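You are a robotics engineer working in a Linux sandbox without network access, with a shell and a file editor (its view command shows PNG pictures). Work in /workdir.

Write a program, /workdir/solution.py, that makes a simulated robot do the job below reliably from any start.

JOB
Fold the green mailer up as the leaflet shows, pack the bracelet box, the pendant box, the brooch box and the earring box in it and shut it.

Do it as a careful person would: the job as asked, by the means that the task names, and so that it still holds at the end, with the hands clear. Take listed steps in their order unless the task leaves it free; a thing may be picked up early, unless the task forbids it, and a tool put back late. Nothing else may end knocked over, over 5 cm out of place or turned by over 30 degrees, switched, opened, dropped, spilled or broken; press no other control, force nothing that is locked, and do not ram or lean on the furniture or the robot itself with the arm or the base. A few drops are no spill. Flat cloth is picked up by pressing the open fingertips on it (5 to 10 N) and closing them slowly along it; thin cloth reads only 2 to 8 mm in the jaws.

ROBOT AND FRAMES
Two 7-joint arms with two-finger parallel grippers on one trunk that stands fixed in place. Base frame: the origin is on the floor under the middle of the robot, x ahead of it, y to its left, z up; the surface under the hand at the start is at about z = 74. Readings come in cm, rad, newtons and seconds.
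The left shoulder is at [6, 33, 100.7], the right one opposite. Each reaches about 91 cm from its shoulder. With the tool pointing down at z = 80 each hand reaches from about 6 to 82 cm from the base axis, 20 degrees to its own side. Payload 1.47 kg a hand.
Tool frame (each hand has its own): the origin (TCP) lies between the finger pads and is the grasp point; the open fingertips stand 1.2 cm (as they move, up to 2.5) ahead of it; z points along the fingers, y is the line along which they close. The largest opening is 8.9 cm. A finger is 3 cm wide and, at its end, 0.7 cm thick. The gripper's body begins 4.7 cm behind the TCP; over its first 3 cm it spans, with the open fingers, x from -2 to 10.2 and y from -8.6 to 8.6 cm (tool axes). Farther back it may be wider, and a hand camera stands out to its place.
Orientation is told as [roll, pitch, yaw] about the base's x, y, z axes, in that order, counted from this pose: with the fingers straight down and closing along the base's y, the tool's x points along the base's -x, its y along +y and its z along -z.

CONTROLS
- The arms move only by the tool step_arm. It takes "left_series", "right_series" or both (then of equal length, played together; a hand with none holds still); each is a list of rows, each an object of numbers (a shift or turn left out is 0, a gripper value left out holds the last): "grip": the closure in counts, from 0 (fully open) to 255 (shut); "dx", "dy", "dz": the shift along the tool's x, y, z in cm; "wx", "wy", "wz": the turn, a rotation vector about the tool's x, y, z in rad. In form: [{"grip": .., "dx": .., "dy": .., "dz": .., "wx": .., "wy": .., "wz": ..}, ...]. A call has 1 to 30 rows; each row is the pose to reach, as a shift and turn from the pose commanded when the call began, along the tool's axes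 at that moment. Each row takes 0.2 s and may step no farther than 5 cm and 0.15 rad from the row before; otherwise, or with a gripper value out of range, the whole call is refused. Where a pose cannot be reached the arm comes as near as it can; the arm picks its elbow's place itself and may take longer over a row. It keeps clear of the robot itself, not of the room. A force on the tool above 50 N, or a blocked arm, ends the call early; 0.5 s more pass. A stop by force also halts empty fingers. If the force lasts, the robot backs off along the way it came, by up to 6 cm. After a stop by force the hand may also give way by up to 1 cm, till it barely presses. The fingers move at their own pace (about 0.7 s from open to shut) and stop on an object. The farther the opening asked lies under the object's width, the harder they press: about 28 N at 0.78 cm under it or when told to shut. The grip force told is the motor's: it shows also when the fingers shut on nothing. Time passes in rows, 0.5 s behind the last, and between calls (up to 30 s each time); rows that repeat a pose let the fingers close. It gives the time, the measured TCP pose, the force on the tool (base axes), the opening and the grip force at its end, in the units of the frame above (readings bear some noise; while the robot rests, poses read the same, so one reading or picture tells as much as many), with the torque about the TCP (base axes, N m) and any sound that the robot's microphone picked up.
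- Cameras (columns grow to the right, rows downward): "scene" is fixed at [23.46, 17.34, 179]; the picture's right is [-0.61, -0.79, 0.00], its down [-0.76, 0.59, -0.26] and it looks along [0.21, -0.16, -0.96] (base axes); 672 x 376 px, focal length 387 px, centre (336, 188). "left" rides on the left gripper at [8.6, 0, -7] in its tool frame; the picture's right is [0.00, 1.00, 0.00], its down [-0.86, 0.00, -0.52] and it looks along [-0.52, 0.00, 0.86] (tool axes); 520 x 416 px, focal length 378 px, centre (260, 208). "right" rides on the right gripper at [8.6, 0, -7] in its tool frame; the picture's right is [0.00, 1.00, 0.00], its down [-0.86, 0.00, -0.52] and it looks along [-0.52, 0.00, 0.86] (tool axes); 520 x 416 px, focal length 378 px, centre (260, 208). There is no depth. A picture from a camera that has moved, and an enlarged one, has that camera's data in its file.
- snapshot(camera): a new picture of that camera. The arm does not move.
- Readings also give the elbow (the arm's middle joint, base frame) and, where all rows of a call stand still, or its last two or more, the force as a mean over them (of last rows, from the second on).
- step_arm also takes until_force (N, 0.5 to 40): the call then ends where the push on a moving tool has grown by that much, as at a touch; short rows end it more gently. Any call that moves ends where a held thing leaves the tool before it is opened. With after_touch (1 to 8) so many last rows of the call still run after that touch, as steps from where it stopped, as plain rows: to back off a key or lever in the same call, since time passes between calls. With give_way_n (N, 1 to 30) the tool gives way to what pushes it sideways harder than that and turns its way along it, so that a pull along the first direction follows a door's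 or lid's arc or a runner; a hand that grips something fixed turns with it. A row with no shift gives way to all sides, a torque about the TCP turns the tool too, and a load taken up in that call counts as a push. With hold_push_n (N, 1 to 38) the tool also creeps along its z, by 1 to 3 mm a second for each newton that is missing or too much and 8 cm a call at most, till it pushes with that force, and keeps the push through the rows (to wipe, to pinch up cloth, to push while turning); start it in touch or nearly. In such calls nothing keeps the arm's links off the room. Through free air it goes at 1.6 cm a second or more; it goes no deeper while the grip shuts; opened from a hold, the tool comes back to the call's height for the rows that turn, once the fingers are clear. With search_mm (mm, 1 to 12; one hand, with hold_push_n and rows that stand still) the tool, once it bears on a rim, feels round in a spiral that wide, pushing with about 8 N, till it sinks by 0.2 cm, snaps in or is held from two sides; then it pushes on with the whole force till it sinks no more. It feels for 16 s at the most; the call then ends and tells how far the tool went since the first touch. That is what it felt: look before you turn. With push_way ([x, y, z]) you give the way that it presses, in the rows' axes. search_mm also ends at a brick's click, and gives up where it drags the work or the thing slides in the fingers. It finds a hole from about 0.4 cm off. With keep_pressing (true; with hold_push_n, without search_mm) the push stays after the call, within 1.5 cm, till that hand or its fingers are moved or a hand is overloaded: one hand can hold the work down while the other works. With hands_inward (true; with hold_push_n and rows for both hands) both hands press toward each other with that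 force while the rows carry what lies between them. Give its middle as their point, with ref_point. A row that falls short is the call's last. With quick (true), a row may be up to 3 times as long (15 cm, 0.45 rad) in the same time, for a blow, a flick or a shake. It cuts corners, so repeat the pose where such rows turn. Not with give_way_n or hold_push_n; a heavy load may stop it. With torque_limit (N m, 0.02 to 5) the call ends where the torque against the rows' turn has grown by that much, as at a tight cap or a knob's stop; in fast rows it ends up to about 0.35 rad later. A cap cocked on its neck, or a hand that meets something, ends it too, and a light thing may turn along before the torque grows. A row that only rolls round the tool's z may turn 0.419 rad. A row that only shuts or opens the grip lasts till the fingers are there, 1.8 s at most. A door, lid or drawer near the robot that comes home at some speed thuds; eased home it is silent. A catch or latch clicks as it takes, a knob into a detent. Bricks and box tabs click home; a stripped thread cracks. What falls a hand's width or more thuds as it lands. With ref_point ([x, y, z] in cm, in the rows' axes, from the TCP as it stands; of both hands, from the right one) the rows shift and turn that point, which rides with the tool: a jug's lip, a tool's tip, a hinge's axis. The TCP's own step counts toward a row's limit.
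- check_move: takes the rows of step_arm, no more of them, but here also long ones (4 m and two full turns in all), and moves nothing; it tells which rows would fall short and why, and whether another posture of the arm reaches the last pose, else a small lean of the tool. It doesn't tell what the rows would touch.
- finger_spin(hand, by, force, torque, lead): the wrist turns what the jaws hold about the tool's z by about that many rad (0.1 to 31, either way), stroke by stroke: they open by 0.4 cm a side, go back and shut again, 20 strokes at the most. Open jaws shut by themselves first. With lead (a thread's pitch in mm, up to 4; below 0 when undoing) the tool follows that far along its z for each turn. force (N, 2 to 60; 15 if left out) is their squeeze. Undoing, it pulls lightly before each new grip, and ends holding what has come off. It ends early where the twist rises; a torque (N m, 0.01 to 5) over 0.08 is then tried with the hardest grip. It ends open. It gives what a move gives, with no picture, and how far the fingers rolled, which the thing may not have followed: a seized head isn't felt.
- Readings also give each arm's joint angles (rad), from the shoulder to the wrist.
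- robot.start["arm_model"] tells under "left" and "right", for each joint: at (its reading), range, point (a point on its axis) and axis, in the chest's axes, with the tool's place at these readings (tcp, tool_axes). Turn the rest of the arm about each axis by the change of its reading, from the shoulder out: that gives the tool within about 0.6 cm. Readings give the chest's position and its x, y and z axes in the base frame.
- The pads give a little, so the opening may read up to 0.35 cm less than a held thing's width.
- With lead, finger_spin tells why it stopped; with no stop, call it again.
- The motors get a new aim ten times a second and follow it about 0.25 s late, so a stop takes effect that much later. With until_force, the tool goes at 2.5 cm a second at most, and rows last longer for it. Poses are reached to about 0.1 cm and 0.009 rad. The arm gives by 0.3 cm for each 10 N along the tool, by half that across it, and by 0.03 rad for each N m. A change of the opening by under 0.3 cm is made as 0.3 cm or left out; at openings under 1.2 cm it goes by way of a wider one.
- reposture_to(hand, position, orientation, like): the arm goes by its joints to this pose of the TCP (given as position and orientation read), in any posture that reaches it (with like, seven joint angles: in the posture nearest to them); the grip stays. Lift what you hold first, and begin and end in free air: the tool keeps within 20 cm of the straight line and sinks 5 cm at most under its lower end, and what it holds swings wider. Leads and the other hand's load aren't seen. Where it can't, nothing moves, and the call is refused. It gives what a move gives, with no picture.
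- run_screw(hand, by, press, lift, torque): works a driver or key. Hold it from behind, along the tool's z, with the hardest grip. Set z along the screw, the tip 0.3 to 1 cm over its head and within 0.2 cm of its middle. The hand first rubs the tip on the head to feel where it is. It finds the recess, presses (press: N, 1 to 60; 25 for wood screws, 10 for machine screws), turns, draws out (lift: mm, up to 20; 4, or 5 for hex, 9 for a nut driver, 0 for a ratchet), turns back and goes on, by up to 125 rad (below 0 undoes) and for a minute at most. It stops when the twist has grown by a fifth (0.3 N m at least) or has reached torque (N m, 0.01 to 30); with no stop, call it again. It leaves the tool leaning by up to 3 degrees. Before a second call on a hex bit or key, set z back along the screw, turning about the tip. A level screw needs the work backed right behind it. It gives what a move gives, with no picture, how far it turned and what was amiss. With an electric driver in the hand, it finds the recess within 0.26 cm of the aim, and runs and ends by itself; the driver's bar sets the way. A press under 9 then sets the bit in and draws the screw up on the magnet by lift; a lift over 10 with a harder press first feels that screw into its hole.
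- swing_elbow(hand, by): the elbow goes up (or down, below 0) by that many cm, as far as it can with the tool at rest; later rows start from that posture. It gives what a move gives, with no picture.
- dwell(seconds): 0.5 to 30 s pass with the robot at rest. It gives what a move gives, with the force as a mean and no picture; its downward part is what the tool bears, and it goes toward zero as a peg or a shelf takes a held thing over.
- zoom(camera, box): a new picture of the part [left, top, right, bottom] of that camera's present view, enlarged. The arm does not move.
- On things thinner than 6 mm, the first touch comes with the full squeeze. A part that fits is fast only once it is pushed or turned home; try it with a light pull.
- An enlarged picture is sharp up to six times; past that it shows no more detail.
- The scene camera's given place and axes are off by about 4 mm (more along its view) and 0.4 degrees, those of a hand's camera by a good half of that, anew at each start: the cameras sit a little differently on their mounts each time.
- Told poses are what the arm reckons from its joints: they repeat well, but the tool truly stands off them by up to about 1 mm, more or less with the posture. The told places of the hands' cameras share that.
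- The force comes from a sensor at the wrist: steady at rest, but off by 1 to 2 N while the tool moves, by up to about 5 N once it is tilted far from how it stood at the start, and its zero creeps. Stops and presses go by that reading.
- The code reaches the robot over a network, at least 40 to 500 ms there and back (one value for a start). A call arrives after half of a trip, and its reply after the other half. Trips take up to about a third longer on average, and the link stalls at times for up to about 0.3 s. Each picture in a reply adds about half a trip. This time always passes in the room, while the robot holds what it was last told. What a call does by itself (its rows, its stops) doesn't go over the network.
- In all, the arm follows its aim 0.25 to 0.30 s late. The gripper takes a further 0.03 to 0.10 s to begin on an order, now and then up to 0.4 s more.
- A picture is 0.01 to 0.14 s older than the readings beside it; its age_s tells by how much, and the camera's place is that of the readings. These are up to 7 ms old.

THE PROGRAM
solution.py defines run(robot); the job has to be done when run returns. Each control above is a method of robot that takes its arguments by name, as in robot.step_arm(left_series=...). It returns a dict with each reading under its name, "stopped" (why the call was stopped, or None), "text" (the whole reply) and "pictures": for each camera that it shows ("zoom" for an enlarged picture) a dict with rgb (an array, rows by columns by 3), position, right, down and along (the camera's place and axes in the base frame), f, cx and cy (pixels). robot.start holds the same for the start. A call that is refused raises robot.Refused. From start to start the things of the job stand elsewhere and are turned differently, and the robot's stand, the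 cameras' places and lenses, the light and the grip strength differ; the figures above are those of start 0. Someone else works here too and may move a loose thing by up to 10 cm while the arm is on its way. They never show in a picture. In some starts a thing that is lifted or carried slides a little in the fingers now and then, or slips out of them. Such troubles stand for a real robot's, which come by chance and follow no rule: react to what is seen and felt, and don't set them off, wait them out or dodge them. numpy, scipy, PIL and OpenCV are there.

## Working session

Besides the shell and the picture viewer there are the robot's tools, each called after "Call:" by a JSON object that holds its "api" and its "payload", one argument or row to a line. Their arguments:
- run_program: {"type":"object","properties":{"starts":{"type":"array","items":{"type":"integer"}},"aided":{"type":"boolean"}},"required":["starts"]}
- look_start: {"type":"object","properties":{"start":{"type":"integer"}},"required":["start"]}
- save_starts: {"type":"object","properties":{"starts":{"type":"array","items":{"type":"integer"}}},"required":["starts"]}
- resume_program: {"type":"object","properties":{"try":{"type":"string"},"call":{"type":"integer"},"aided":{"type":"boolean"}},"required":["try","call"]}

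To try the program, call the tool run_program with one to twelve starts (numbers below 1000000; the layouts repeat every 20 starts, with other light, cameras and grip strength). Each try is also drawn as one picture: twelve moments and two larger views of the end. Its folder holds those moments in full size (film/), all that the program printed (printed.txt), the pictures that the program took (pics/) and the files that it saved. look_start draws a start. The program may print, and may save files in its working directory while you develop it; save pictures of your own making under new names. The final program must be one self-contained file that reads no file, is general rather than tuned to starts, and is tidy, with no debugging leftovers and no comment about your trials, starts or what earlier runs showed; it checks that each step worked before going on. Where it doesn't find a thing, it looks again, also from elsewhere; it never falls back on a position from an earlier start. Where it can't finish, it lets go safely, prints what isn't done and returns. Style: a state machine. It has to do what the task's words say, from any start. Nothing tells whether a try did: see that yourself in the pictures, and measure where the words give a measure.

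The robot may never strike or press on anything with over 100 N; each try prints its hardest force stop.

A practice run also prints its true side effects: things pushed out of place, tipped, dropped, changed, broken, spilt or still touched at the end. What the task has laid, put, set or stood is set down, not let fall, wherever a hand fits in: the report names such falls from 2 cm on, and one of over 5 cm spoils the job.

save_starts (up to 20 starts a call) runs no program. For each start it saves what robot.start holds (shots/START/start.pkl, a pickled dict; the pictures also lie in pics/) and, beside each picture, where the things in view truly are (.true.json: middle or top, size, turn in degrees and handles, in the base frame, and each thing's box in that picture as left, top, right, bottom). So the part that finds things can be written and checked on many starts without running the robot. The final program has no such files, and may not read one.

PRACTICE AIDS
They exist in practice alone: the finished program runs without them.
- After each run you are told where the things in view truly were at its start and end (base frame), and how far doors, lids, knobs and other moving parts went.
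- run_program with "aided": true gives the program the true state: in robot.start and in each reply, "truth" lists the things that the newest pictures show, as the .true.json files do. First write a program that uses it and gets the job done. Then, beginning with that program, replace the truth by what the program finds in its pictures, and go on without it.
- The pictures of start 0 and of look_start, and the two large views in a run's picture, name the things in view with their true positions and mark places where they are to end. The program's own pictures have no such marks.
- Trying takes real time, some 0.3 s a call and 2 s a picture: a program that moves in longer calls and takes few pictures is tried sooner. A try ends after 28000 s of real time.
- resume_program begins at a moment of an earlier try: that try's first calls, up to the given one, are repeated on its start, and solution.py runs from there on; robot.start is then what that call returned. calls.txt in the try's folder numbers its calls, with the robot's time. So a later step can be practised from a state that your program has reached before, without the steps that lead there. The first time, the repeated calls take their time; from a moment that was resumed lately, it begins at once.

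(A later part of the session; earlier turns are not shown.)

```bash
cd /workdir && cat src/p4_fold.py
```

```text
# ----------------------------------------------------------------------------- folding

def tilted(back=0.0, left=0.0, roll=0.0):
    """A turn of the upright hand: rolled about itself, its top leaning to the left and toward the lid."""
    return rot_y(back) @ rot_x(-left) @ rot_z(roll)


def span(first, last, pitch):
    return np.linspace(first, last, math.ceil(abs(last - first) / pitch) + 1)


SIDES_AND_ROLLS = [(side, roll * side) for roll in (-1, 1) for side in (1, -1)]


class Folder:
    """The moves that fold the mailer. self.mailer tells where it is believed to lie."""

    def __init__(self, rig, sight):
        self.rig, self.sight, self.mailer, self.roll = rig, sight, None, 1

    def local(self, hand, feature):
        return self.mailer.local(self.rig.pose(hand).point(feature))

    def shift(self, hand, *shifts, step=2.0):
        """Moves a hand from where it truly is by shifts in the mailer's frame."""
        self.rig.sync(hand)
        places = np.cumsum(shifts, axis=0) @ self.mailer.axes.T
        self.rig.go(hand, *[self.rig.aims[hand].moved(p) for p in places], step=step)
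        self.rig.sync(hand)

    def come_first(self, hand, pose, gap):
        """Brings a hand over the mailer while nothing holds that, and looks whether it is still there."""
        self.rig.come(hand, pose, gap)
        self.sight.confirm(self.mailer, hand)

    def hold_down(self, hand, pose, force, gap=4.0):
        """Presses the mailer onto the table and keeps it so."""
        self.come_first(hand, pose, gap)
        self.rig.go(hand, pose.moved(UP * 2), pose.moved(UP * 0.6), step=1.5)
        self.rig.push(hand, force, -UP, keep_pressing=True)

    def let_up(self, hand):
        self.shift(hand, UP * 1.5, step=0.5)
        self.rig.retire(hand)

    def pinch(self, hand, what, least=0.15, most=0.8):
        self.rig.grip(hand, SHUT)
        if not least < self.rig.width(hand) < most:
            raise Trouble(f"the fingers read {self.rig.width(hand):.2f} cm on {what}")

    def draw_to(self, hand, goal):
        """Slides the mailer, which the hand grips, to another place."""
        pose, turn = self.rig.aims[hand], goal.axes @ self.mailer.axes.T
        self.rig.go(hand, Pose(goal.world(self.mailer.local(pose.p)), turn @ pose.axes, pose.grip), step=1.5, turn=0.07)
        self.mailer = self.mailer.placed(*goal.origin[:2], goal.yaw)

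    # The back crease is broken in from the front: the base is swung up while the back wall is held flat.

    def swung(self, side, angle, radius, lean, grip=OPEN, finger=1, off=0.0):
        """The lifting hand at the front wall while the base is swung up by an angle."""
        place = (WALL_X - radius * cos(angle) + off * sin(angle), 3.5 * side, radius * sin(angle) + off * cos(angle))
        return self.mailer.pose(place, tilted(-lean, 0, 90 * self.roll), grip, pad_edge(grip, finger * self.roll))

    def carrying(self, mailer, side, base=0.0, wall=70.0):
        """The hand that holds the front wall, with the base swung up by an angle."""
        hinge = vec(WALL_X - 2 * WALL_X * cos(base), 3.5 * side, 0.15 + 0.3 * cos(base) + 2 * WALL_X * sin(base))
        return mailer.pose(hinge + 2.7 * vec(-cos(wall), 0, sin(wall)), tilted(wall - 90, 0, 90 * self.roll), SHUT)

    def swing_paths(self, option, goal):
        side, self.roll = option
        hold = self.mailer.pose((8.4, side, 0.6), tilted(0, -47 * side, 180), SHUT)
        rows = ((0, 18, 3.5), (32, 17, 3.5), (24, 21.5, 3.5), (22, 21, 20), (0, 17, 20), (45, 17, 20), (70, 14, 20), (80, 14, 10))
        carry = [self.carrying(self.mailer, side, 45), self.carrying(self.mailer, side), self.carrying(goal, side),
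                 self.carrying(goal.shifted(-3, 0), side, wall=58).moved(UP * 4)]
        return {HAND[-side]: [hold], HAND[side]: [self.swung(side, *row) for row in rows] + carry}

    def lift_edge(self, hand, first, last, force):
        """Takes the front edge up along its arc by the friction of a pad that is pushed against it."""
        outward, angles = -self.mailer.axes[:, 0], span(first, last, 32)
        for start, end in zip(angles, angles[1:]):
            pose, middle = self.rig.aims[hand], (start + end) / 2
            arc = [pose.moved(17.2 * (outward * (cos(a) - cos(start)) + UP * (sin(a) - sin(start))))
                   for a in span(start, end, 2.2)[1:]]
            self.rig.push(hand, force, -outward * cos(middle) - UP * sin(middle), arc)

    def lift_base(self, side):
        """Lifts the front edge far enough to leave it standing off the table."""
        rig, hand, inward = self.rig, HAND[side], self.mailer.axes[:, 0]
        rig.come(hand, self.swung(side, 0, 17.9, 3.5), 0.7)
        rig.go(hand, self.swung(side, 0, 17.9, 3.5, off=-0.08), step=0.3)
        rig.push(hand, 10, inward, rows=10)
        miss = self.local(hand, pad_edge(OPEN, self.roll))[0] + 11.52
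        if abs(miss) > 0.8:
            raise Trouble("the finger has missed the mailer's front edge")
        self.mailer = self.mailer.shifted(miss, 0)
        self.lift_edge(hand, 0, 32, 10)
        self.shift(hand, vec(-5, 0, 0))

    def scoop_front_wall(self, side):
        """Takes the raised edge on a pad, swings the base up and grips the front wall."""
        rig, hand, inward = self.rig, HAND[side], self.mailer.axes[:, 0]
        rig.go(hand, self.swung(side, 22, 21, 20), self.swung(side, 0, 18, 20, off=2.5))
        rig.go(hand, self.swung(side, 0, 17.8, 20, off=0.2), step=0.6)
        rig.push(hand, 4, inward, rows=12)
        self.lift_edge(hand, 7, 47, 4)
        rig.go(hand, self.swung(side, 55, 14.8, 20), self.swung(side, 63, 14.3, 20), self.swung(side, 70, 14, 20), step=1.2)
        rig.go(hand, *[self.swung(side, 70, 14, 20, grip) for grip in (50, 100, 150, 200, 230, SHUT)])
        self.pinch(hand, "the front wall")

    def lay_and_square(self, side, goal):
        """Lays the base down again, draws the mailer to its working place and lets go."""
        rig, hand = self.rig, HAND[side]
        rig.go(hand, *[self.carrying(self.mailer, side, a) for a in span(52, 0, 7)])
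        rig.go(hand, *[self.carrying(self.mailer.towards(goal, t), side) for t in span(0, 1, 0.07)])
        self.mailer = self.mailer.towards(goal, 1)
        rig.go(hand, self.carrying(goal, side, wall=58))
        rig.go(hand, *[goal.pose((-7.3 - 0.5 * k, 3.5 * side, 2.6 - 0.3 * k), tilted(-32, 0, 90 * self.roll), grip,
                                 pad_edge(grip, self.roll)) for k, grip in enumerate((230, 190, 150, 110, 70))])
        self.shift(hand, vec(-2.5, 0, -0.3), vec(-0.5, 0, 4))
        rig.retire(hand)

    def break_back_crease(self, goal):
        rig = self.rig
        option = rig.choose(SIDES_AND_ROLLS, lambda o: self.swing_paths(o, goal))
        side = option[0]
        self.hold_down(HAND[-side], self.swing_paths(option, goal)[HAND[-side]][0], 28)
        self.lift_base(side)
        self.scoop_front_wall(side)
        rig.go(HAND[side], *[self.swung(side, a, 14, 90 - a, SHUT, 0, 0.15) for a in (74, 78, 82, 76, 70)],
               *[self.carrying(self.mailer, side, a) for a in (64, 58)])
        self.let_up(HAND[-side])
        self.lay_and_square(side, goal)

    # A crease springs back by about 60 degrees, so the long walls are folded that far past upright.

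    def on_wall(self, end, y, angle, radius, back, left=0.0):
        """The shut hand with an edge of its tip on the outside of the front (-1) or back (1) wall."""
        place = (end * (WALL_X + radius * cos(angle) + 0.15 * sin(angle)), y, 0.15 + radius * sin(angle) - 0.15 * cos(angle))
        return self.mailer.pose(place, tilted(back, left, 90 * self.roll), SHUT, self.pressing_edge(end))

    def pressing_edge(self, end):
        return vec(0, end * self.roll * 0.7, tip_ahead(SHUT))

    def press_wall(self, hand, end, y, back, angle):
        """Presses a wall that is folded far over on, until its measured angle is the one asked."""
        rig, aim, reached = self.rig, 133.0, 133.0
        for _ in range(7):
            aim += min(10.0, angle - reached + 0.5)
            rig.go(hand, self.on_wall(end, y, aim, 5.1, back), step=0.3)
            x, _, z = self.local(hand, self.pressing_edge(end))
            reached = math.degrees(math.atan2(z - 0.15, end * x - WALL_X)) - 1.5
            if reached > angle - 0.7 or np.linalg.norm(rig.force(hand)) > 34:
                break
        rig.go(hand, *[self.on_wall(end, y, a, 5.1, back) for a in span(aim, 130, 5)])

    def on_flap(self, side, grip=20):
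        return self.mailer.pose((0, 17.4 * side, CARD + 0.3), tilted(0, 14 * side, -90 * side), grip)

    def rock_onto_base(self):
        """Tips a mailer that has come to rest on its lid back onto its base."""
        side = self.rig.choose((-1, 1), lambda s: {HAND[s]: [self.on_flap(s, SHUT)]})
        self.hold_down(HAND[side], self.on_flap(side, SHUT), 10, 7)
        self.mailer = self.mailer.folded({"base": 0.0})
        self.let_up(HAND[side])

    def back_wall_path(self, option):
        """From behind the tuck flap's edge up and over, then down the lid to the back wall."""
        side, self.roll, lean = option

        def at(angle, radius):
            back, left = np.interp(angle, (60, 130), (-8, 8)), np.interp(angle, (50, 100), (lean * side, 0))
            return self.on_wall(1, -2.0 * side, angle, radius, back, left).moved(UP * np.interp(angle, (25, 60, 68), (-2.3, -1.3, 0)))
        start = min(self.mailer.folds["back"], 60)
        path = [at(start, 23.8).moved(UP * -1.3)]
        path += [at(a, np.interp(a, (60, 68, 90), (22.2, 20.6, 19.5))) for a in span(start + 5, 133, 6)]
        return path + [at(133, r) for r in (15, 10, 5.1)]

    def raise_back_wall(self, angle):
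        rig = self.rig
        option = rig.choose([(*o, lean) for lean in (0, 20, 38) for o in SIDES_AND_ROLLS],
                            lambda o: {HAND[-o[0]]: [self.on_flap(-o[0])], HAND[o[0]]: self.back_wall_path(o)[::3]})
        side, hand, path = option[0], HAND[option[0]], self.back_wall_path(option)
        self.hold_down(HAND[-side], self.on_flap(-side), 36)
        rig.come(hand, path[0])
        rig.go(hand, path[0], step=1.5)
        rig.go(hand, *path[1:-3])
        rig.go(hand, *path[-3:], step=2.5)
        self.press_wall(hand, 1, -2.0 * side, 8, angle)
        rig.go(hand, *path[:-16:-1])
        rig.retire(hand)
        self.let_up(HAND[-side])

    def near_holder(self, side):
        """Where the front wall is pushed: as near the holding hand as the camera allows, lest the mailer spin."""
        return -side * (6.8 if self.roll == -side else 3.5)

    def front_wall_path(self, option):
        side, self.roll = option

        def at(angle, radius=5.1):
            return self.on_wall(-1, self.near_holder(side), angle, radius, np.interp(angle, (40, 110), (-32, -18)))
        return [at(10, 8.5)] + [at(a) for a in span(14, 133, 8)]

    def raise_front_wall(self, angle):
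        rig = self.rig
        option = rig.choose(SIDES_AND_ROLLS,
                            lambda o: {HAND[-o[0]]: [self.on_flap(-o[0])], HAND[o[0]]: self.front_wall_path(o)[::4]})
        side, hand, path = option[0], HAND[option[0]], self.front_wall_path(option)
        self.hold_down(HAND[-side], self.on_flap(-side), 36)
        rig.come(hand, path[0])
        rig.go(hand, *path, step=1.5)
        self.press_wall(hand, -1, self.near_holder(side), -18, angle)
        rig.go(hand, *path[:-9:-1])
        self.shift(hand, vec(-1.5, 0, 0))
        rig.retire(hand)
        self.let_up(HAND[-side])

    def on_front_wall(self, mailer, option, z, width):
        (side, roll), lean = option, self.mailer.folds["front"] - 90
        return mailer.pose((-WALL_X + z * sin(lean), 3.5 * side, z), tilted(lean, 0, 90 * roll), grip_for(width))

    def slide_to(self, goal):
        """Draws the mailer to another place by its upright front wall."""
        rig = self.rig
        option = rig.choose(SIDES_AND_ROLLS, lambda o: {HAND[o[0]]: [self.on_front_wall(m, o, 4, 4) for m in (self.mailer, goal)]})
        hand = HAND[option[0]]
        self.come_first(hand, self.on_front_wall(self.mailer, option, 8, 4), 1)
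        rig.go(hand, *[self.on_front_wall(self.mailer, option, 4, width) for width in (4, 2, 1)], step=1.5)
        self.pinch(hand, "the front wall")
        self.draw_to(hand, goal)
        rig.grip(hand, grip_for(3))
        rig.go(hand, self.on_front_wall(goal, option, 8, 3), step=1.5)
        rig.retire(hand)

    # The ears are pushed at their feet, where the push does not bend the wall that they hang on.

    def on_base(self, side):
        """The shut hand of one side with its tip on the base."""
        return self.mailer.pose((-0.7, 3.0 * side, CARD + 0.25), tilted(-4, 14 * side), SHUT)

    def ear_path(self, end, side):
        def at(a):
            radius = np.interp(a, (30, 90), (4.2, 4.8)) if a <= 90 else 1.9 / sin(a)
            x = WALL_X - radius * sin(a) + 0.15 * cos(a) + (1.45 if a <= 90 else -1.45)
            y = 9.49 + radius * cos(a) + 0.15 * sin(a) + 0.33
            back = np.interp(a, (60, 140), (0, -12)) if end > 0 else 0
            return self.mailer.pose((end * x, side * y, 1.15 - back / 40), tilted(back, 50 * side), SHUT)
        outward = self.mailer.axes[:, 1] * side
        return [at(-65).moved(outward * 5), at(-65)] + [at(a) for a in (*span(-48, 90, 14), *span(110, 150, 10))]

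    def fold_ears(self, side):
        rig, hand, outward = self.rig, HAND[side], self.mailer.axes[:, 1] * side
        hold, paths = self.on_base(-side), [self.ear_path(end, side) for end in (-1, 1)]
        rig.choose([0], lambda _: {HAND[-side]: [hold], hand: paths[0][::5] + paths[1][::5]})
        self.hold_down(HAND[-side], hold, 30, 8)
        rig.come(hand, paths[0][0])
        for path in paths:
            rig.go(hand, path[0].moved(UP * 2), *path[:13], step=1.5)
            rig.go(hand, *path[13:], step=1.0)
            rig.go(hand, path[12], path[12].moved(outward * 8 + UP * 2), step=2.0)
        rig.retire(hand)
        self.let_up(HAND[-side])

    # A side flap is lifted, stood up and rolled over by the inner finger; the outer finger then backs the wall.

    def at_flap(self, side, y, z, lean, width=8.9, back=0.0, finger=1, x=-0.3):
        """The hand at a side flap, placed by the pad of its outer (1) or inner (-1) finger."""
        grip = grip_for(width)
        return self.mailer.pose((x, y * side, z), tilted(back, lean * side), grip, pad_edge(grip, finger * side))

    def raising_path(self, side):
        """From under the flap's edge to the top of the upright outer wall."""
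        path = [self.at_flap(side, y, z, 25, x=0) for y, z in ((21.3, 0.5), (21.1, 1.6), (20.5, 2.7), (19.5, 3.7), (18.2, 4.8))]
        return path + [self.at_flap(side, WALL_Y + r * cos(a), 0.15 + r * sin(a), 25, 8.9, -a / 11) for a, r in
                       ((40, 9.0), (52, 8.5), (62, 8.1), (72, 7.8), (81, 7.5), (89, 7.25))]

    def rolling_path(self, side):
        """The outer finger pushes the flap over; the inner one then takes its place and curls it down."""
        over = ((9.2, 7.3, 25, 8.9), (8.3, 7.2, 23, 8.2), (7.4, 7.0, 21, 6.5), (6.6, 6.8, 19, 4.5), (5.8, 6.9, 16, 2.5),
                (5.8, 6.9, 16, 0), (5.6, 6.9, -5, 0))
        down = ((84, 3.8, 15, 6.0), (86, 3.8, 15, 4.7), (96, 3.8, 12, 4.6), (111, 3.8, 8, 4.4), (127, 4.1, 3, 4.1),
                (142, 4.7, 0, 3.7), (151, 5.4, 0, 3.4), (158, 5.8, 0, 3.0))
        return ([self.at_flap(side, *row, -8) for row in over] + [self.at_flap(side, 5.5, 7.0, -5, w, -8, -1) for w in (2, 4, 6)]
                + [self.at_flap(side, 9.3 - r * sin(a), 6.3 + r * cos(a), lean, w, -8, -1) for a, r, lean, w in down])

    def side_paths(self, side):
        """The raising and the rolling path; both are shorter for a flap that was rolled and has sprung out again."""
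        folds = self.mailer.folds
        if folds["top", side] + folds["inner", side] < 60:
            return self.raising_path(side), self.rolling_path(side)
        if folds["outer", side] < 25:
            raise Trouble("the rolled flap lies too low to be taken up")
        start = min(folds["outer", side] - 14, 60)
        arc = [(start, 6.0), (start, 6.0)] + [(a, 5.0) for a in span(start, 88, 9)]
        return ([self.at_flap(side, WALL_Y + r * cos(a), 0.15 + r * sin(a), 25, 8.9, -a / 11) for a, r in arc],
                self.rolling_path(side)[11:])

    def on_side_wall(self, side, y, z, width, x=-0.3):
        return self.mailer.pose((x, side * y, z), tilted(-8), grip_for(width))

    def pinch_ears(self, side):
        """Takes both ears of one side by their tips, so high that taking them to the floor draws the long walls upright."""
        rig, hand = self.rig, HAND[side]
        lean = 89.7 - np.dot(sorted(self.mailer.folds[wall] for wall in ("front", "back")), (0.3, 0.7))
        z = 0.5 + 5.0 * sin(np.clip(lean, 1, 15))
        self.come_first(hand, self.on_side_wall(side, 9.6, 7.5, 3.6, 0), 1)
        rig.go(hand, *[self.on_side_wall(side, y, z, w, 0.25) for y, w in ((9.6, 3.6), (9.6, 2.4), (9.5, 1.2), (9.45, 0))], step=1.5)
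        self.pinch(hand, "the ears")

    def let_go_side(self, side, width):
        self.rig.grip(HAND[side], grip_for(width))
        self.shift(HAND[side], UP * 8)
        self.rig.retire(HAND[side])

    def raise_flap(self, side, path):
        """If the flap lies flat, the hand on the far side lifts the mailer, so that a pad gets under its edge."""
        rig, hand, outward = self.rig, HAND[side], self.mailer.axes[:, 1] * side
        if self.mailer.folds["outer", side] < 15:
            rig.come(hand, path[0].moved(outward * 2), 1.0)
            rig.move({hand: [path[0].moved(outward * 2)], HAND[-side]: [rig.aims[HAND[-side]].moved(UP * 1.9)]}, step=0.5)
            rig.go(hand, path[0], step=0.7)
            rig.shift(HAND[-side], UP * -1.9, step=0.6)
        else:
            rig.come(hand, path[1].moved(outward * 1.5))
            rig.go(hand, path[1].moved(outward * 1.5), step=1.5)
        rig.go(hand, *path[1:], step=1.0)

    def lock_side(self, side):
        """Squeezes the double wall at its foot, drags it down and presses on its ridge; True if the tabs click."""
        rig, hand = self.rig, HAND[side]
        rig.go(hand, *[self.on_side_wall(side, *row) for row in ((8.95, 0.9, 2.2), (9.3, 1.0, 1.5), (9.5, 1.15, 0), (9.5, 1.2, 0))], step=0.5)
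        clicked = rig.heard("click")
        self.pinch(hand, "the side wall", 0.6, 1.4)
        rig.push(hand, 28, -UP)
        clicked |= rig.heard("click")
        rig.grip(hand, grip_for(3))
        clicked |= rig.heard("click")
        rig.go(hand, self.on_side_wall(side, 9.5, 9.5, 3), step=1.5)
        rig.go(hand, *[self.on_side_wall(side, 9.5, z, 0) for z in (7.8, 6.9)], step=0.6)
        rig.push(hand, 21, -UP)
        clicked |= rig.heard("click")
        rig.go(hand, self.on_side_wall(side, 9.5, 7.8, 0), step=1)
        rig.retire(hand)
        return clicked

    def loosen_flap(self, side):
        """Stands a flap up and lets it sink back; once the other side is finished, the ears would hold it flat."""
        rig, hand = self.rig, HAND[side]
        rig.choose([0], lambda _: {HAND[-side]: [self.on_side_wall(-side, 10, 2, 0)], hand: self.raising_path(side)[::3]})
        self.pinch_ears(-side)
        self.raise_flap(side, self.raising_path(side))
        rig.go(hand, *self.raising_path(side)[:3:-1])
        self.shift(hand, vec(0, 2 * side, 0), UP * 8)
        rig.retire(hand)
        self.let_go_side(-side, 3.6)

    def fold_side(self, side, goal):
        """The far hand takes its ears or its finished wall, draws the mailer to a place and holds it there."""
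        rig, holder, finished = self.rig, HAND[-side], self.mailer.folds["top", -side] > 70
        hold = self.on_side_wall(-side, 10, 2, 0)
        rig.choose([0], lambda _: {holder: [hold, hold.moved(goal.origin - self.mailer.origin)]})
        if finished:
            self.come_first(holder, self.on_side_wall(-side, 9.5, 7.6, 4), 1)
            rig.go(holder, *[self.on_side_wall(-side, 9.5, 2.6, width) for width in (4, 2)], step=1.5)
            self.pinch(holder, "the side wall", 0.6, 1.4)
        else:
            self.pinch_ears(-side)
        self.draw_to(holder, goal)
        raising, rolling = self.side_paths(side)
        rig.choose([0], lambda _: {HAND[side]: raising[::3] + rolling[::4]})
        self.raise_flap(side, raising)
        force = 15 if finished else 20
        rig.push(holder, force, -UP, rows=8 if finished else 20, keep_pressing=True)
        rig.go(HAND[side], *rolling, step=1.0)
        rig.shift(holder, UP * 0.04 * force)  # Ears that are pressed down make the long walls jam the inner wall.
        clicked = self.lock_side(side)
        self.let_go_side(-side, 3.4)
        return clicked
```

```bash
cd /workdir && cat src/p6_pack.py; cat ev.sh tr.sh; ls runs/077_start16
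```

```text
# ----------------------------------------------------------------------------- moving the boxes

# Where each box goes in the tray, in the order of packing: the hand only fits near the tray's middle, and its fingers
# can close from front to back only above the floor. Place of the box's underside; turn of the hand in the tray;
# turns of the hand on the box (0: closing across its width); lean of the hand toward its camera; how far the box is
# then shoved toward the back wall.
Slot = collections.namedtuple("Slot", "place turns grips lean shove")
SLOTS = {
    "pendant box": Slot((1.9, 0, CARD), (tilted(),), (90, -90), 22, 2.1),
    "earring box": Slot((-1.9, 3.4, CARD), (tilted(),), (0, 90, 180, -90), 0, 0),
    "brooch box": Slot((-1.9, -3.15, CARD), (tilted(),), (90, -90), 0, 0),
    "bracelet box": Slot((-1.0, 0, CARD + Box.height), (tilted(-10, 0, 90), tilted(-10, 0, -90)), (0, 180), 0, 0),
}
Grasp = collections.namedtuple("Grasp", "hand turn lean")
OVER_TABLE, OVER_WALL = 4.5, 8.5
CROWDING = (-1, 0.3), (0.3, 1.0), (1.0, 3.0)


class Packer:
    """The moves that take the boxes about. They are carried low, and set down by touch."""

    def __init__(self, rig, sight):
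        self.rig, self.sight, self.boxes, self.holder = rig, sight, {}, None

    @staticmethod
    def width(box, grasp):
        return box.size[0 if grasp.turn % 180 else 1]

    def on_box(self, box, grasp):
        """The hand as it holds a box."""
        depth = 0.6 if grasp.lean == 0 else 0.3 + 1.6 * abs(sin(grasp.lean))
        pose = box.pose((0, 0, depth), rot_z(grasp.turn) @ tilted(-grasp.lean), grip_for(self.width(box, grasp)))
        return pose.with_grip(grip_for(self.width(box, grasp) + 2.4))

    def approach(self, box, grasp):
        """From a pose within easy reach, by way of one that shows the box, down to it."""
        pose = self.on_box(box, grasp)
        hover = pose.moved(pose.axes[:, 2] * -8).with_grip(OPEN)
        reach = (hover.p - self.rig.arms[grasp.hand].points[1]) * (1, 1, 0)
        length = np.linalg.norm(reach)
        return [hover.moved(UP * 5 + reach * (np.clip(length, 34, 56) / length - 1)), hover, pose]

    def crowding(self, box, path, mailer):
        """How much the hand along a path comes near anything but the bare table; 0 is not at all."""
        table, card = self.sight.table, mailer.points()
        others = table.under([other for other in self.boxes.values() if other and other.name != box.name], 0.4)
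        fields = (others, 2.2, 3), (table.room(table.free) <= 0.5, 4.0, 3), (table.tall(), 22, 60)
        worst = 0.0
        for pose in in_steps(path, 4, 0.4):
            points = hand_points(pose)
            worst = max(worst, sum(table.at(cells, points[points[:, 2] < TABLE + height]).sum() / many for cells, height, many in fields)
                        + 8 * max(0.0, 0.6 - hand_gap(pose, card[card[:, 2] > TABLE + 1])))
        return worst

    def choose(self, box, options, path_of, mailer, checked, crowded):
        """The option whose way an arm can go and is crowded within some bounds; only its first poses are checked for that."""
        options = [o for o in options if crowded[0] < self.crowding(box, path_of(o)[1:checked], mailer) <= crowded[1]]
        with contextlib.suppress(Trouble):
            return self.rig.choose(options, lambda o: {o[0].hand: path_of(o)}, 0.2 if crowded[1] < 1 else -0.1)
        return None

    def pick(self, box, grasp):
        """Takes a box after a look at it from close by; gives it as it lay."""
        rig, hand = self.rig, grasp.hand
        high, hover, _ = self.approach(box, grasp)
        self.boxes[box.name] = None
        rig.come(hand, high, 0)
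        rig.go(hand, hover, step=2.5)
        seen = self.sight.box_in(box.name, self.sight.views(hand))
        if seen is None:
            raise Trouble(f"the {box.name} is no longer where it was")
        seen = seen.placed(*seen.origin[:2], box.yaw + wrap(seen.yaw - box.yaw, 90 if box.size[0] == box.size[1] else 180))
        if np.linalg.norm(seen.origin - box.origin) > 2 or abs(seen.yaw - box.yaw) > 12:
            self.boxes[box.name] = seen
            raise Trouble(f"the {box.name} has moved")
        pose = self.on_box(seen, grasp)
        rig.go(hand, pose.moved(pose.axes[:, 2] * -2.5), step=1.5)
        if rig.go(hand, pose, step=0.5, until_force=7):
            raise Trouble(f"a finger has met something beside the {box.name}")
        rig.grip(hand, SHUT)
        self.holder = hand
        self.check_hold(box, grasp)
        return seen

    def check_hold(self, box, grasp):
        if abs(self.rig.width(grasp.hand) - self.width(box, grasp) + 0.1) > 0.6:
            raise Trouble(f"the {box.name} is not properly in the fingers")

    def lower(self, hand, pose):
        """Lowers the held box to a pose by touch. If it lands on the edge of something, the torque tells which way to dodge."""
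        rig = self.rig
        for _ in range(4):
            free = rig.torque(hand)
            if not rig.go(hand, pose.moved(UP * -0.35), step=0.5, until_force=6) or rig.pose(hand).p[2] < pose.p[2] + 1.2:
                return
            if rig.width(hand) < 1.2:
                raise Trouble("the box has slipped out of the fingers")
            dodge = np.cross(rig.torque(hand) - free, UP)
            dodge *= 0.7 / max(np.linalg.norm(dodge), 0.025)
            rig.go(hand, rig.aims[hand].moved(UP * 0.8), rig.aims[hand].moved(UP * 0.8 + dodge), step=0.5)
            pose = pose.moved(dodge)
        raise Trouble("the box meets something on its way down")

    def release(self):
        hand, self.holder = self.holder, None
        self.rig.grip(hand, grip_for(self.rig.width(hand) + 0.9))

    def shifting_path(self, box, grasp, place):
        start, end = (self.on_box(b, grasp).with_grip(SHUT) for b in (box, place))
        return [start.moved(UP * OVER_TABLE), end.moved(UP * OVER_TABLE), end.moved(UP * 1.8), end]

    def shift_box(self, box, places, mailer):
        """Lays a box down in the first of some places on the table that a hand can take it to."""
        rig = self.rig

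        def path_of(option):
            return self.approach(box, option[0]) + self.shifting_path(box, *option)
        turns = [turn for turn in (0, 180, 90, -90) if self.width(box, Grasp(None, turn, 0)) < 7]
        hands = sorted(HANDS, key=lambda hand: -SIDE[hand] * box.origin[1])[:1 if abs(box.origin[1]) > 15 else 2]
        for crowded, leans, place in itertools.product(CROWDING, ((0,), (25, -25)), places):
            options = [(Grasp(*grasp), place) for grasp in itertools.product(hands, turns, leans)]
            option = self.choose(box, options, path_of, mailer, None, crowded)
            if option:
                break
        else:
            self.boxes[box.name] = None
            raise Trouble(f"no hand can shift the {box.name}")
        grasp, hand = option[0], option[0].hand
        path = self.shifting_path(self.pick(box, grasp), *option)
        rig.go(hand, *path[:3], step=2.0)
        self.check_hold(box, grasp)
        self.lower(hand, path[3])
        self.release()
        rig.shift(hand, UP * 6, step=2.0)
        rig.retire(hand)

    def packing_path(self, box, grasp, turn, mailer):
        """Up from the table, to the tray's side, round to the slot's turn, over the slot and down into it."""
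        start, slot = self.on_box(box, grasp).with_grip(SHUT), SLOTS[box.name]
        in_tray = mailer.axes @ turn @ rot_z(-grasp.turn) @ box.axes.T
        end = Pose(mailer.world(slot.place) + in_tray @ (start.p - box.origin), in_tray @ start.axes, SHUT)
        end = end.moved(UP * box.size[1] / 2 * math.sqrt(max(0.0, 1 - in_tray[2, 2] ** 2)))
        lifted, over = start.moved(UP * OVER_TABLE), Pose((*end.p[:2], start.p[2] + OVER_WALL), end.axes, SHUT)
        x, y, _ = mailer.world((-2, 24 * SIDE[grasp.hand], 0))
        return [lifted, Pose((x, y, lifted.p[2]), lifted.axes, SHUT), Pose((x, y, over.p[2]), end.axes, SHUT), over, end]

    def slide_in_hand(self, box, grasp):
        """How far the held box, which lay as given, has slid in the fingers."""
        was, now = self.on_box(box, grasp), self.rig.pose(grasp.hand)
        turn = now.axes @ was.axes.T
        heading = turn @ box.axes[:, 0]
        due = Box(box.name, now.p + turn @ (box.origin - was.p), math.degrees(math.atan2(heading[1], heading[0])))
        views = self.sight.views(grasp.hand)
        seen = fit(due, views, shrinks=(8, 4))
        across = unit(now.axes[:, 0] * (1, 1, 0))
        slide = (seen.origin - due.origin) @ across
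        trace('   inhand', slide, likeness(seen, views))
        if likeness(seen, views) < 0.5 or abs(slide) > 1.6:
            raise Trouble(f"the {box.name} hangs askew in the fingers")
        return across * slide * (abs(slide) > 0.3)

    def packing_option(self, box, mailer, crowded):
        """A grasp and a turn with which a hand can take a box from where it lies to its slot; or None."""
        slot, hand = SLOTS[box.name], HAND[1 if box.origin[1] > mailer.origin[1] else -1]
        options = [(Grasp(hand, grip, slot.lean), turn) for grip in slot.grips for turn in slot.turns]
        return self.choose(box, options, lambda o: self.approach(box, o[0]) + self.packing_path(box, *o, mailer),
                           mailer, -2, (-1, crowded))

    def make_handy(self, box, spots, mailer):
        """Lays a box down on one of some spots, turned so that it can be packed from there."""
        places = [box.placed(*spot, box.yaw + turn) for spot in spots for turn in (0, 30, -30, 60, -60, 90, -90)]
        handy = list(itertools.islice((place for place in places if self.packing_option(place, mailer, 0.3)), 6))
        self.shift_box(box, handy + places[::7], mailer)

    def pack_box(self, box, option, mailer):
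        rig, grasp, hand = self.rig, option[0], option[0].hand
        box = self.pick(box, grasp)
        lifted, arrived, turned, over, end = self.packing_path(box, *option, mailer)
        rig.go(hand, lifted, arrived, turned, step=2.5)
        self.check_hold(box, grasp)
        slide = self.slide_in_hand(box, grasp)
        self.sight.confirm(mailer, hand)
        rig.go(hand, over.moved(-slide), step=2.5)
        self.check_hold(box, grasp)
        self.lower(hand, end.moved(-slide))
        if SLOTS[box.name].shove:
            pose, shove = rig.pose(hand).with_grip(SHUT), mailer.axes[:, 0] * SLOTS[box.name].shove
            rig.go(hand, pose.moved(UP * 0.4), pose.moved(UP * 0.4 + shove), step=0.4)
            self.lower(hand, pose.moved(shove))
        self.release()
        rig.shift(hand, UP * 7, step=1.5)
        rig.retire(hand)

    def put_back(self, mailer):
        """Sets a box that is still in the fingers down on the table."""
        rig, hand = self.rig, self.holder
        rig.sync(hand)
        if rig.width(hand) > 1.2:
            pose = rig.aims[hand]
            x, y, _ = mailer.local(pose.p)
            if abs(y) < 20 and abs(x) < 12:
                lifted = Pose((*pose.p[:2], TABLE + OVER_WALL + 3), pose.axes, SHUT)
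                rig.go(hand, lifted, lifted.moved(mailer.axes[:, 1] * (24 * SIDE[hand] - y)), step=2.0)
            rig.shift(hand, UP * min(0.0, TABLE + 2.3 - rig.aims[hand].p[2]), step=0.5, until_force=6)
        self.release()
#!/bin/bash
# ./ev.sh [run] : only the unusual events of each try, and where the boxes were put
cd /workdir; p=${1:-$(ls runs|tail -1|cut -c1-3)}
for d in runs/$p*; do echo "== $d: $(grep -oE '^[A-Z_]+' $d/log.txt | uniq -c | awk 'BEGIN{n["SURVEY"]=1;n["EARS"]=3;n["PACK"]=8;n["LID_FLAPS"]=4;n["END"]=1} $1!=(($2 in n)?n[$2]:2){printf "%s×%s ",$2,$1}') clicks $(grep -c click $d/log.txt)"
grep -E 'LEANT|STOP|SHORT|!!|thud|marks|Error' $d/log.txt | sed -E 's/  */ /g; s/Trouble//; s/; the commanded.*//' | cut -c1-130 | awk '/marks/{if(++m>2)next} {print}'
grep ' put ' $d/log.txt | sed -E 's/  */ /g; s/\[ /[/g; s/ \]/]/g; s/ put (...) \[[^]]*\]/\1/' | grep -vE ' 0\.[89]\]' | tr '\n' ';'; echo; done
#!/bin/bash
# ./tr.sh run from to [hide regex]
cd /workdir; awk -v a=$2 -v b=$3 'match($0,/#[0-9]+/){n=substr($0,RSTART+1,RLENGTH-1)+0} n>=a&&n<=b' runs/$1*/trace.txt | sed 's/ [A-Za-z]*~[-0-9.]*//g; s/  */ /g; s/\[ /[/g; s/ \]/]/g; s/\. / /g; s/\.\]/]/g; s/ step / /' | if [ -n "$4" ]; then sed -E "s/ ($4)=[-0-9.]*//g"; else cat; fi
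calls.txt
film
film.png
log.txt
pics
printed.txt
solution.py
states.pkl
texts.txt
trace.txt
```

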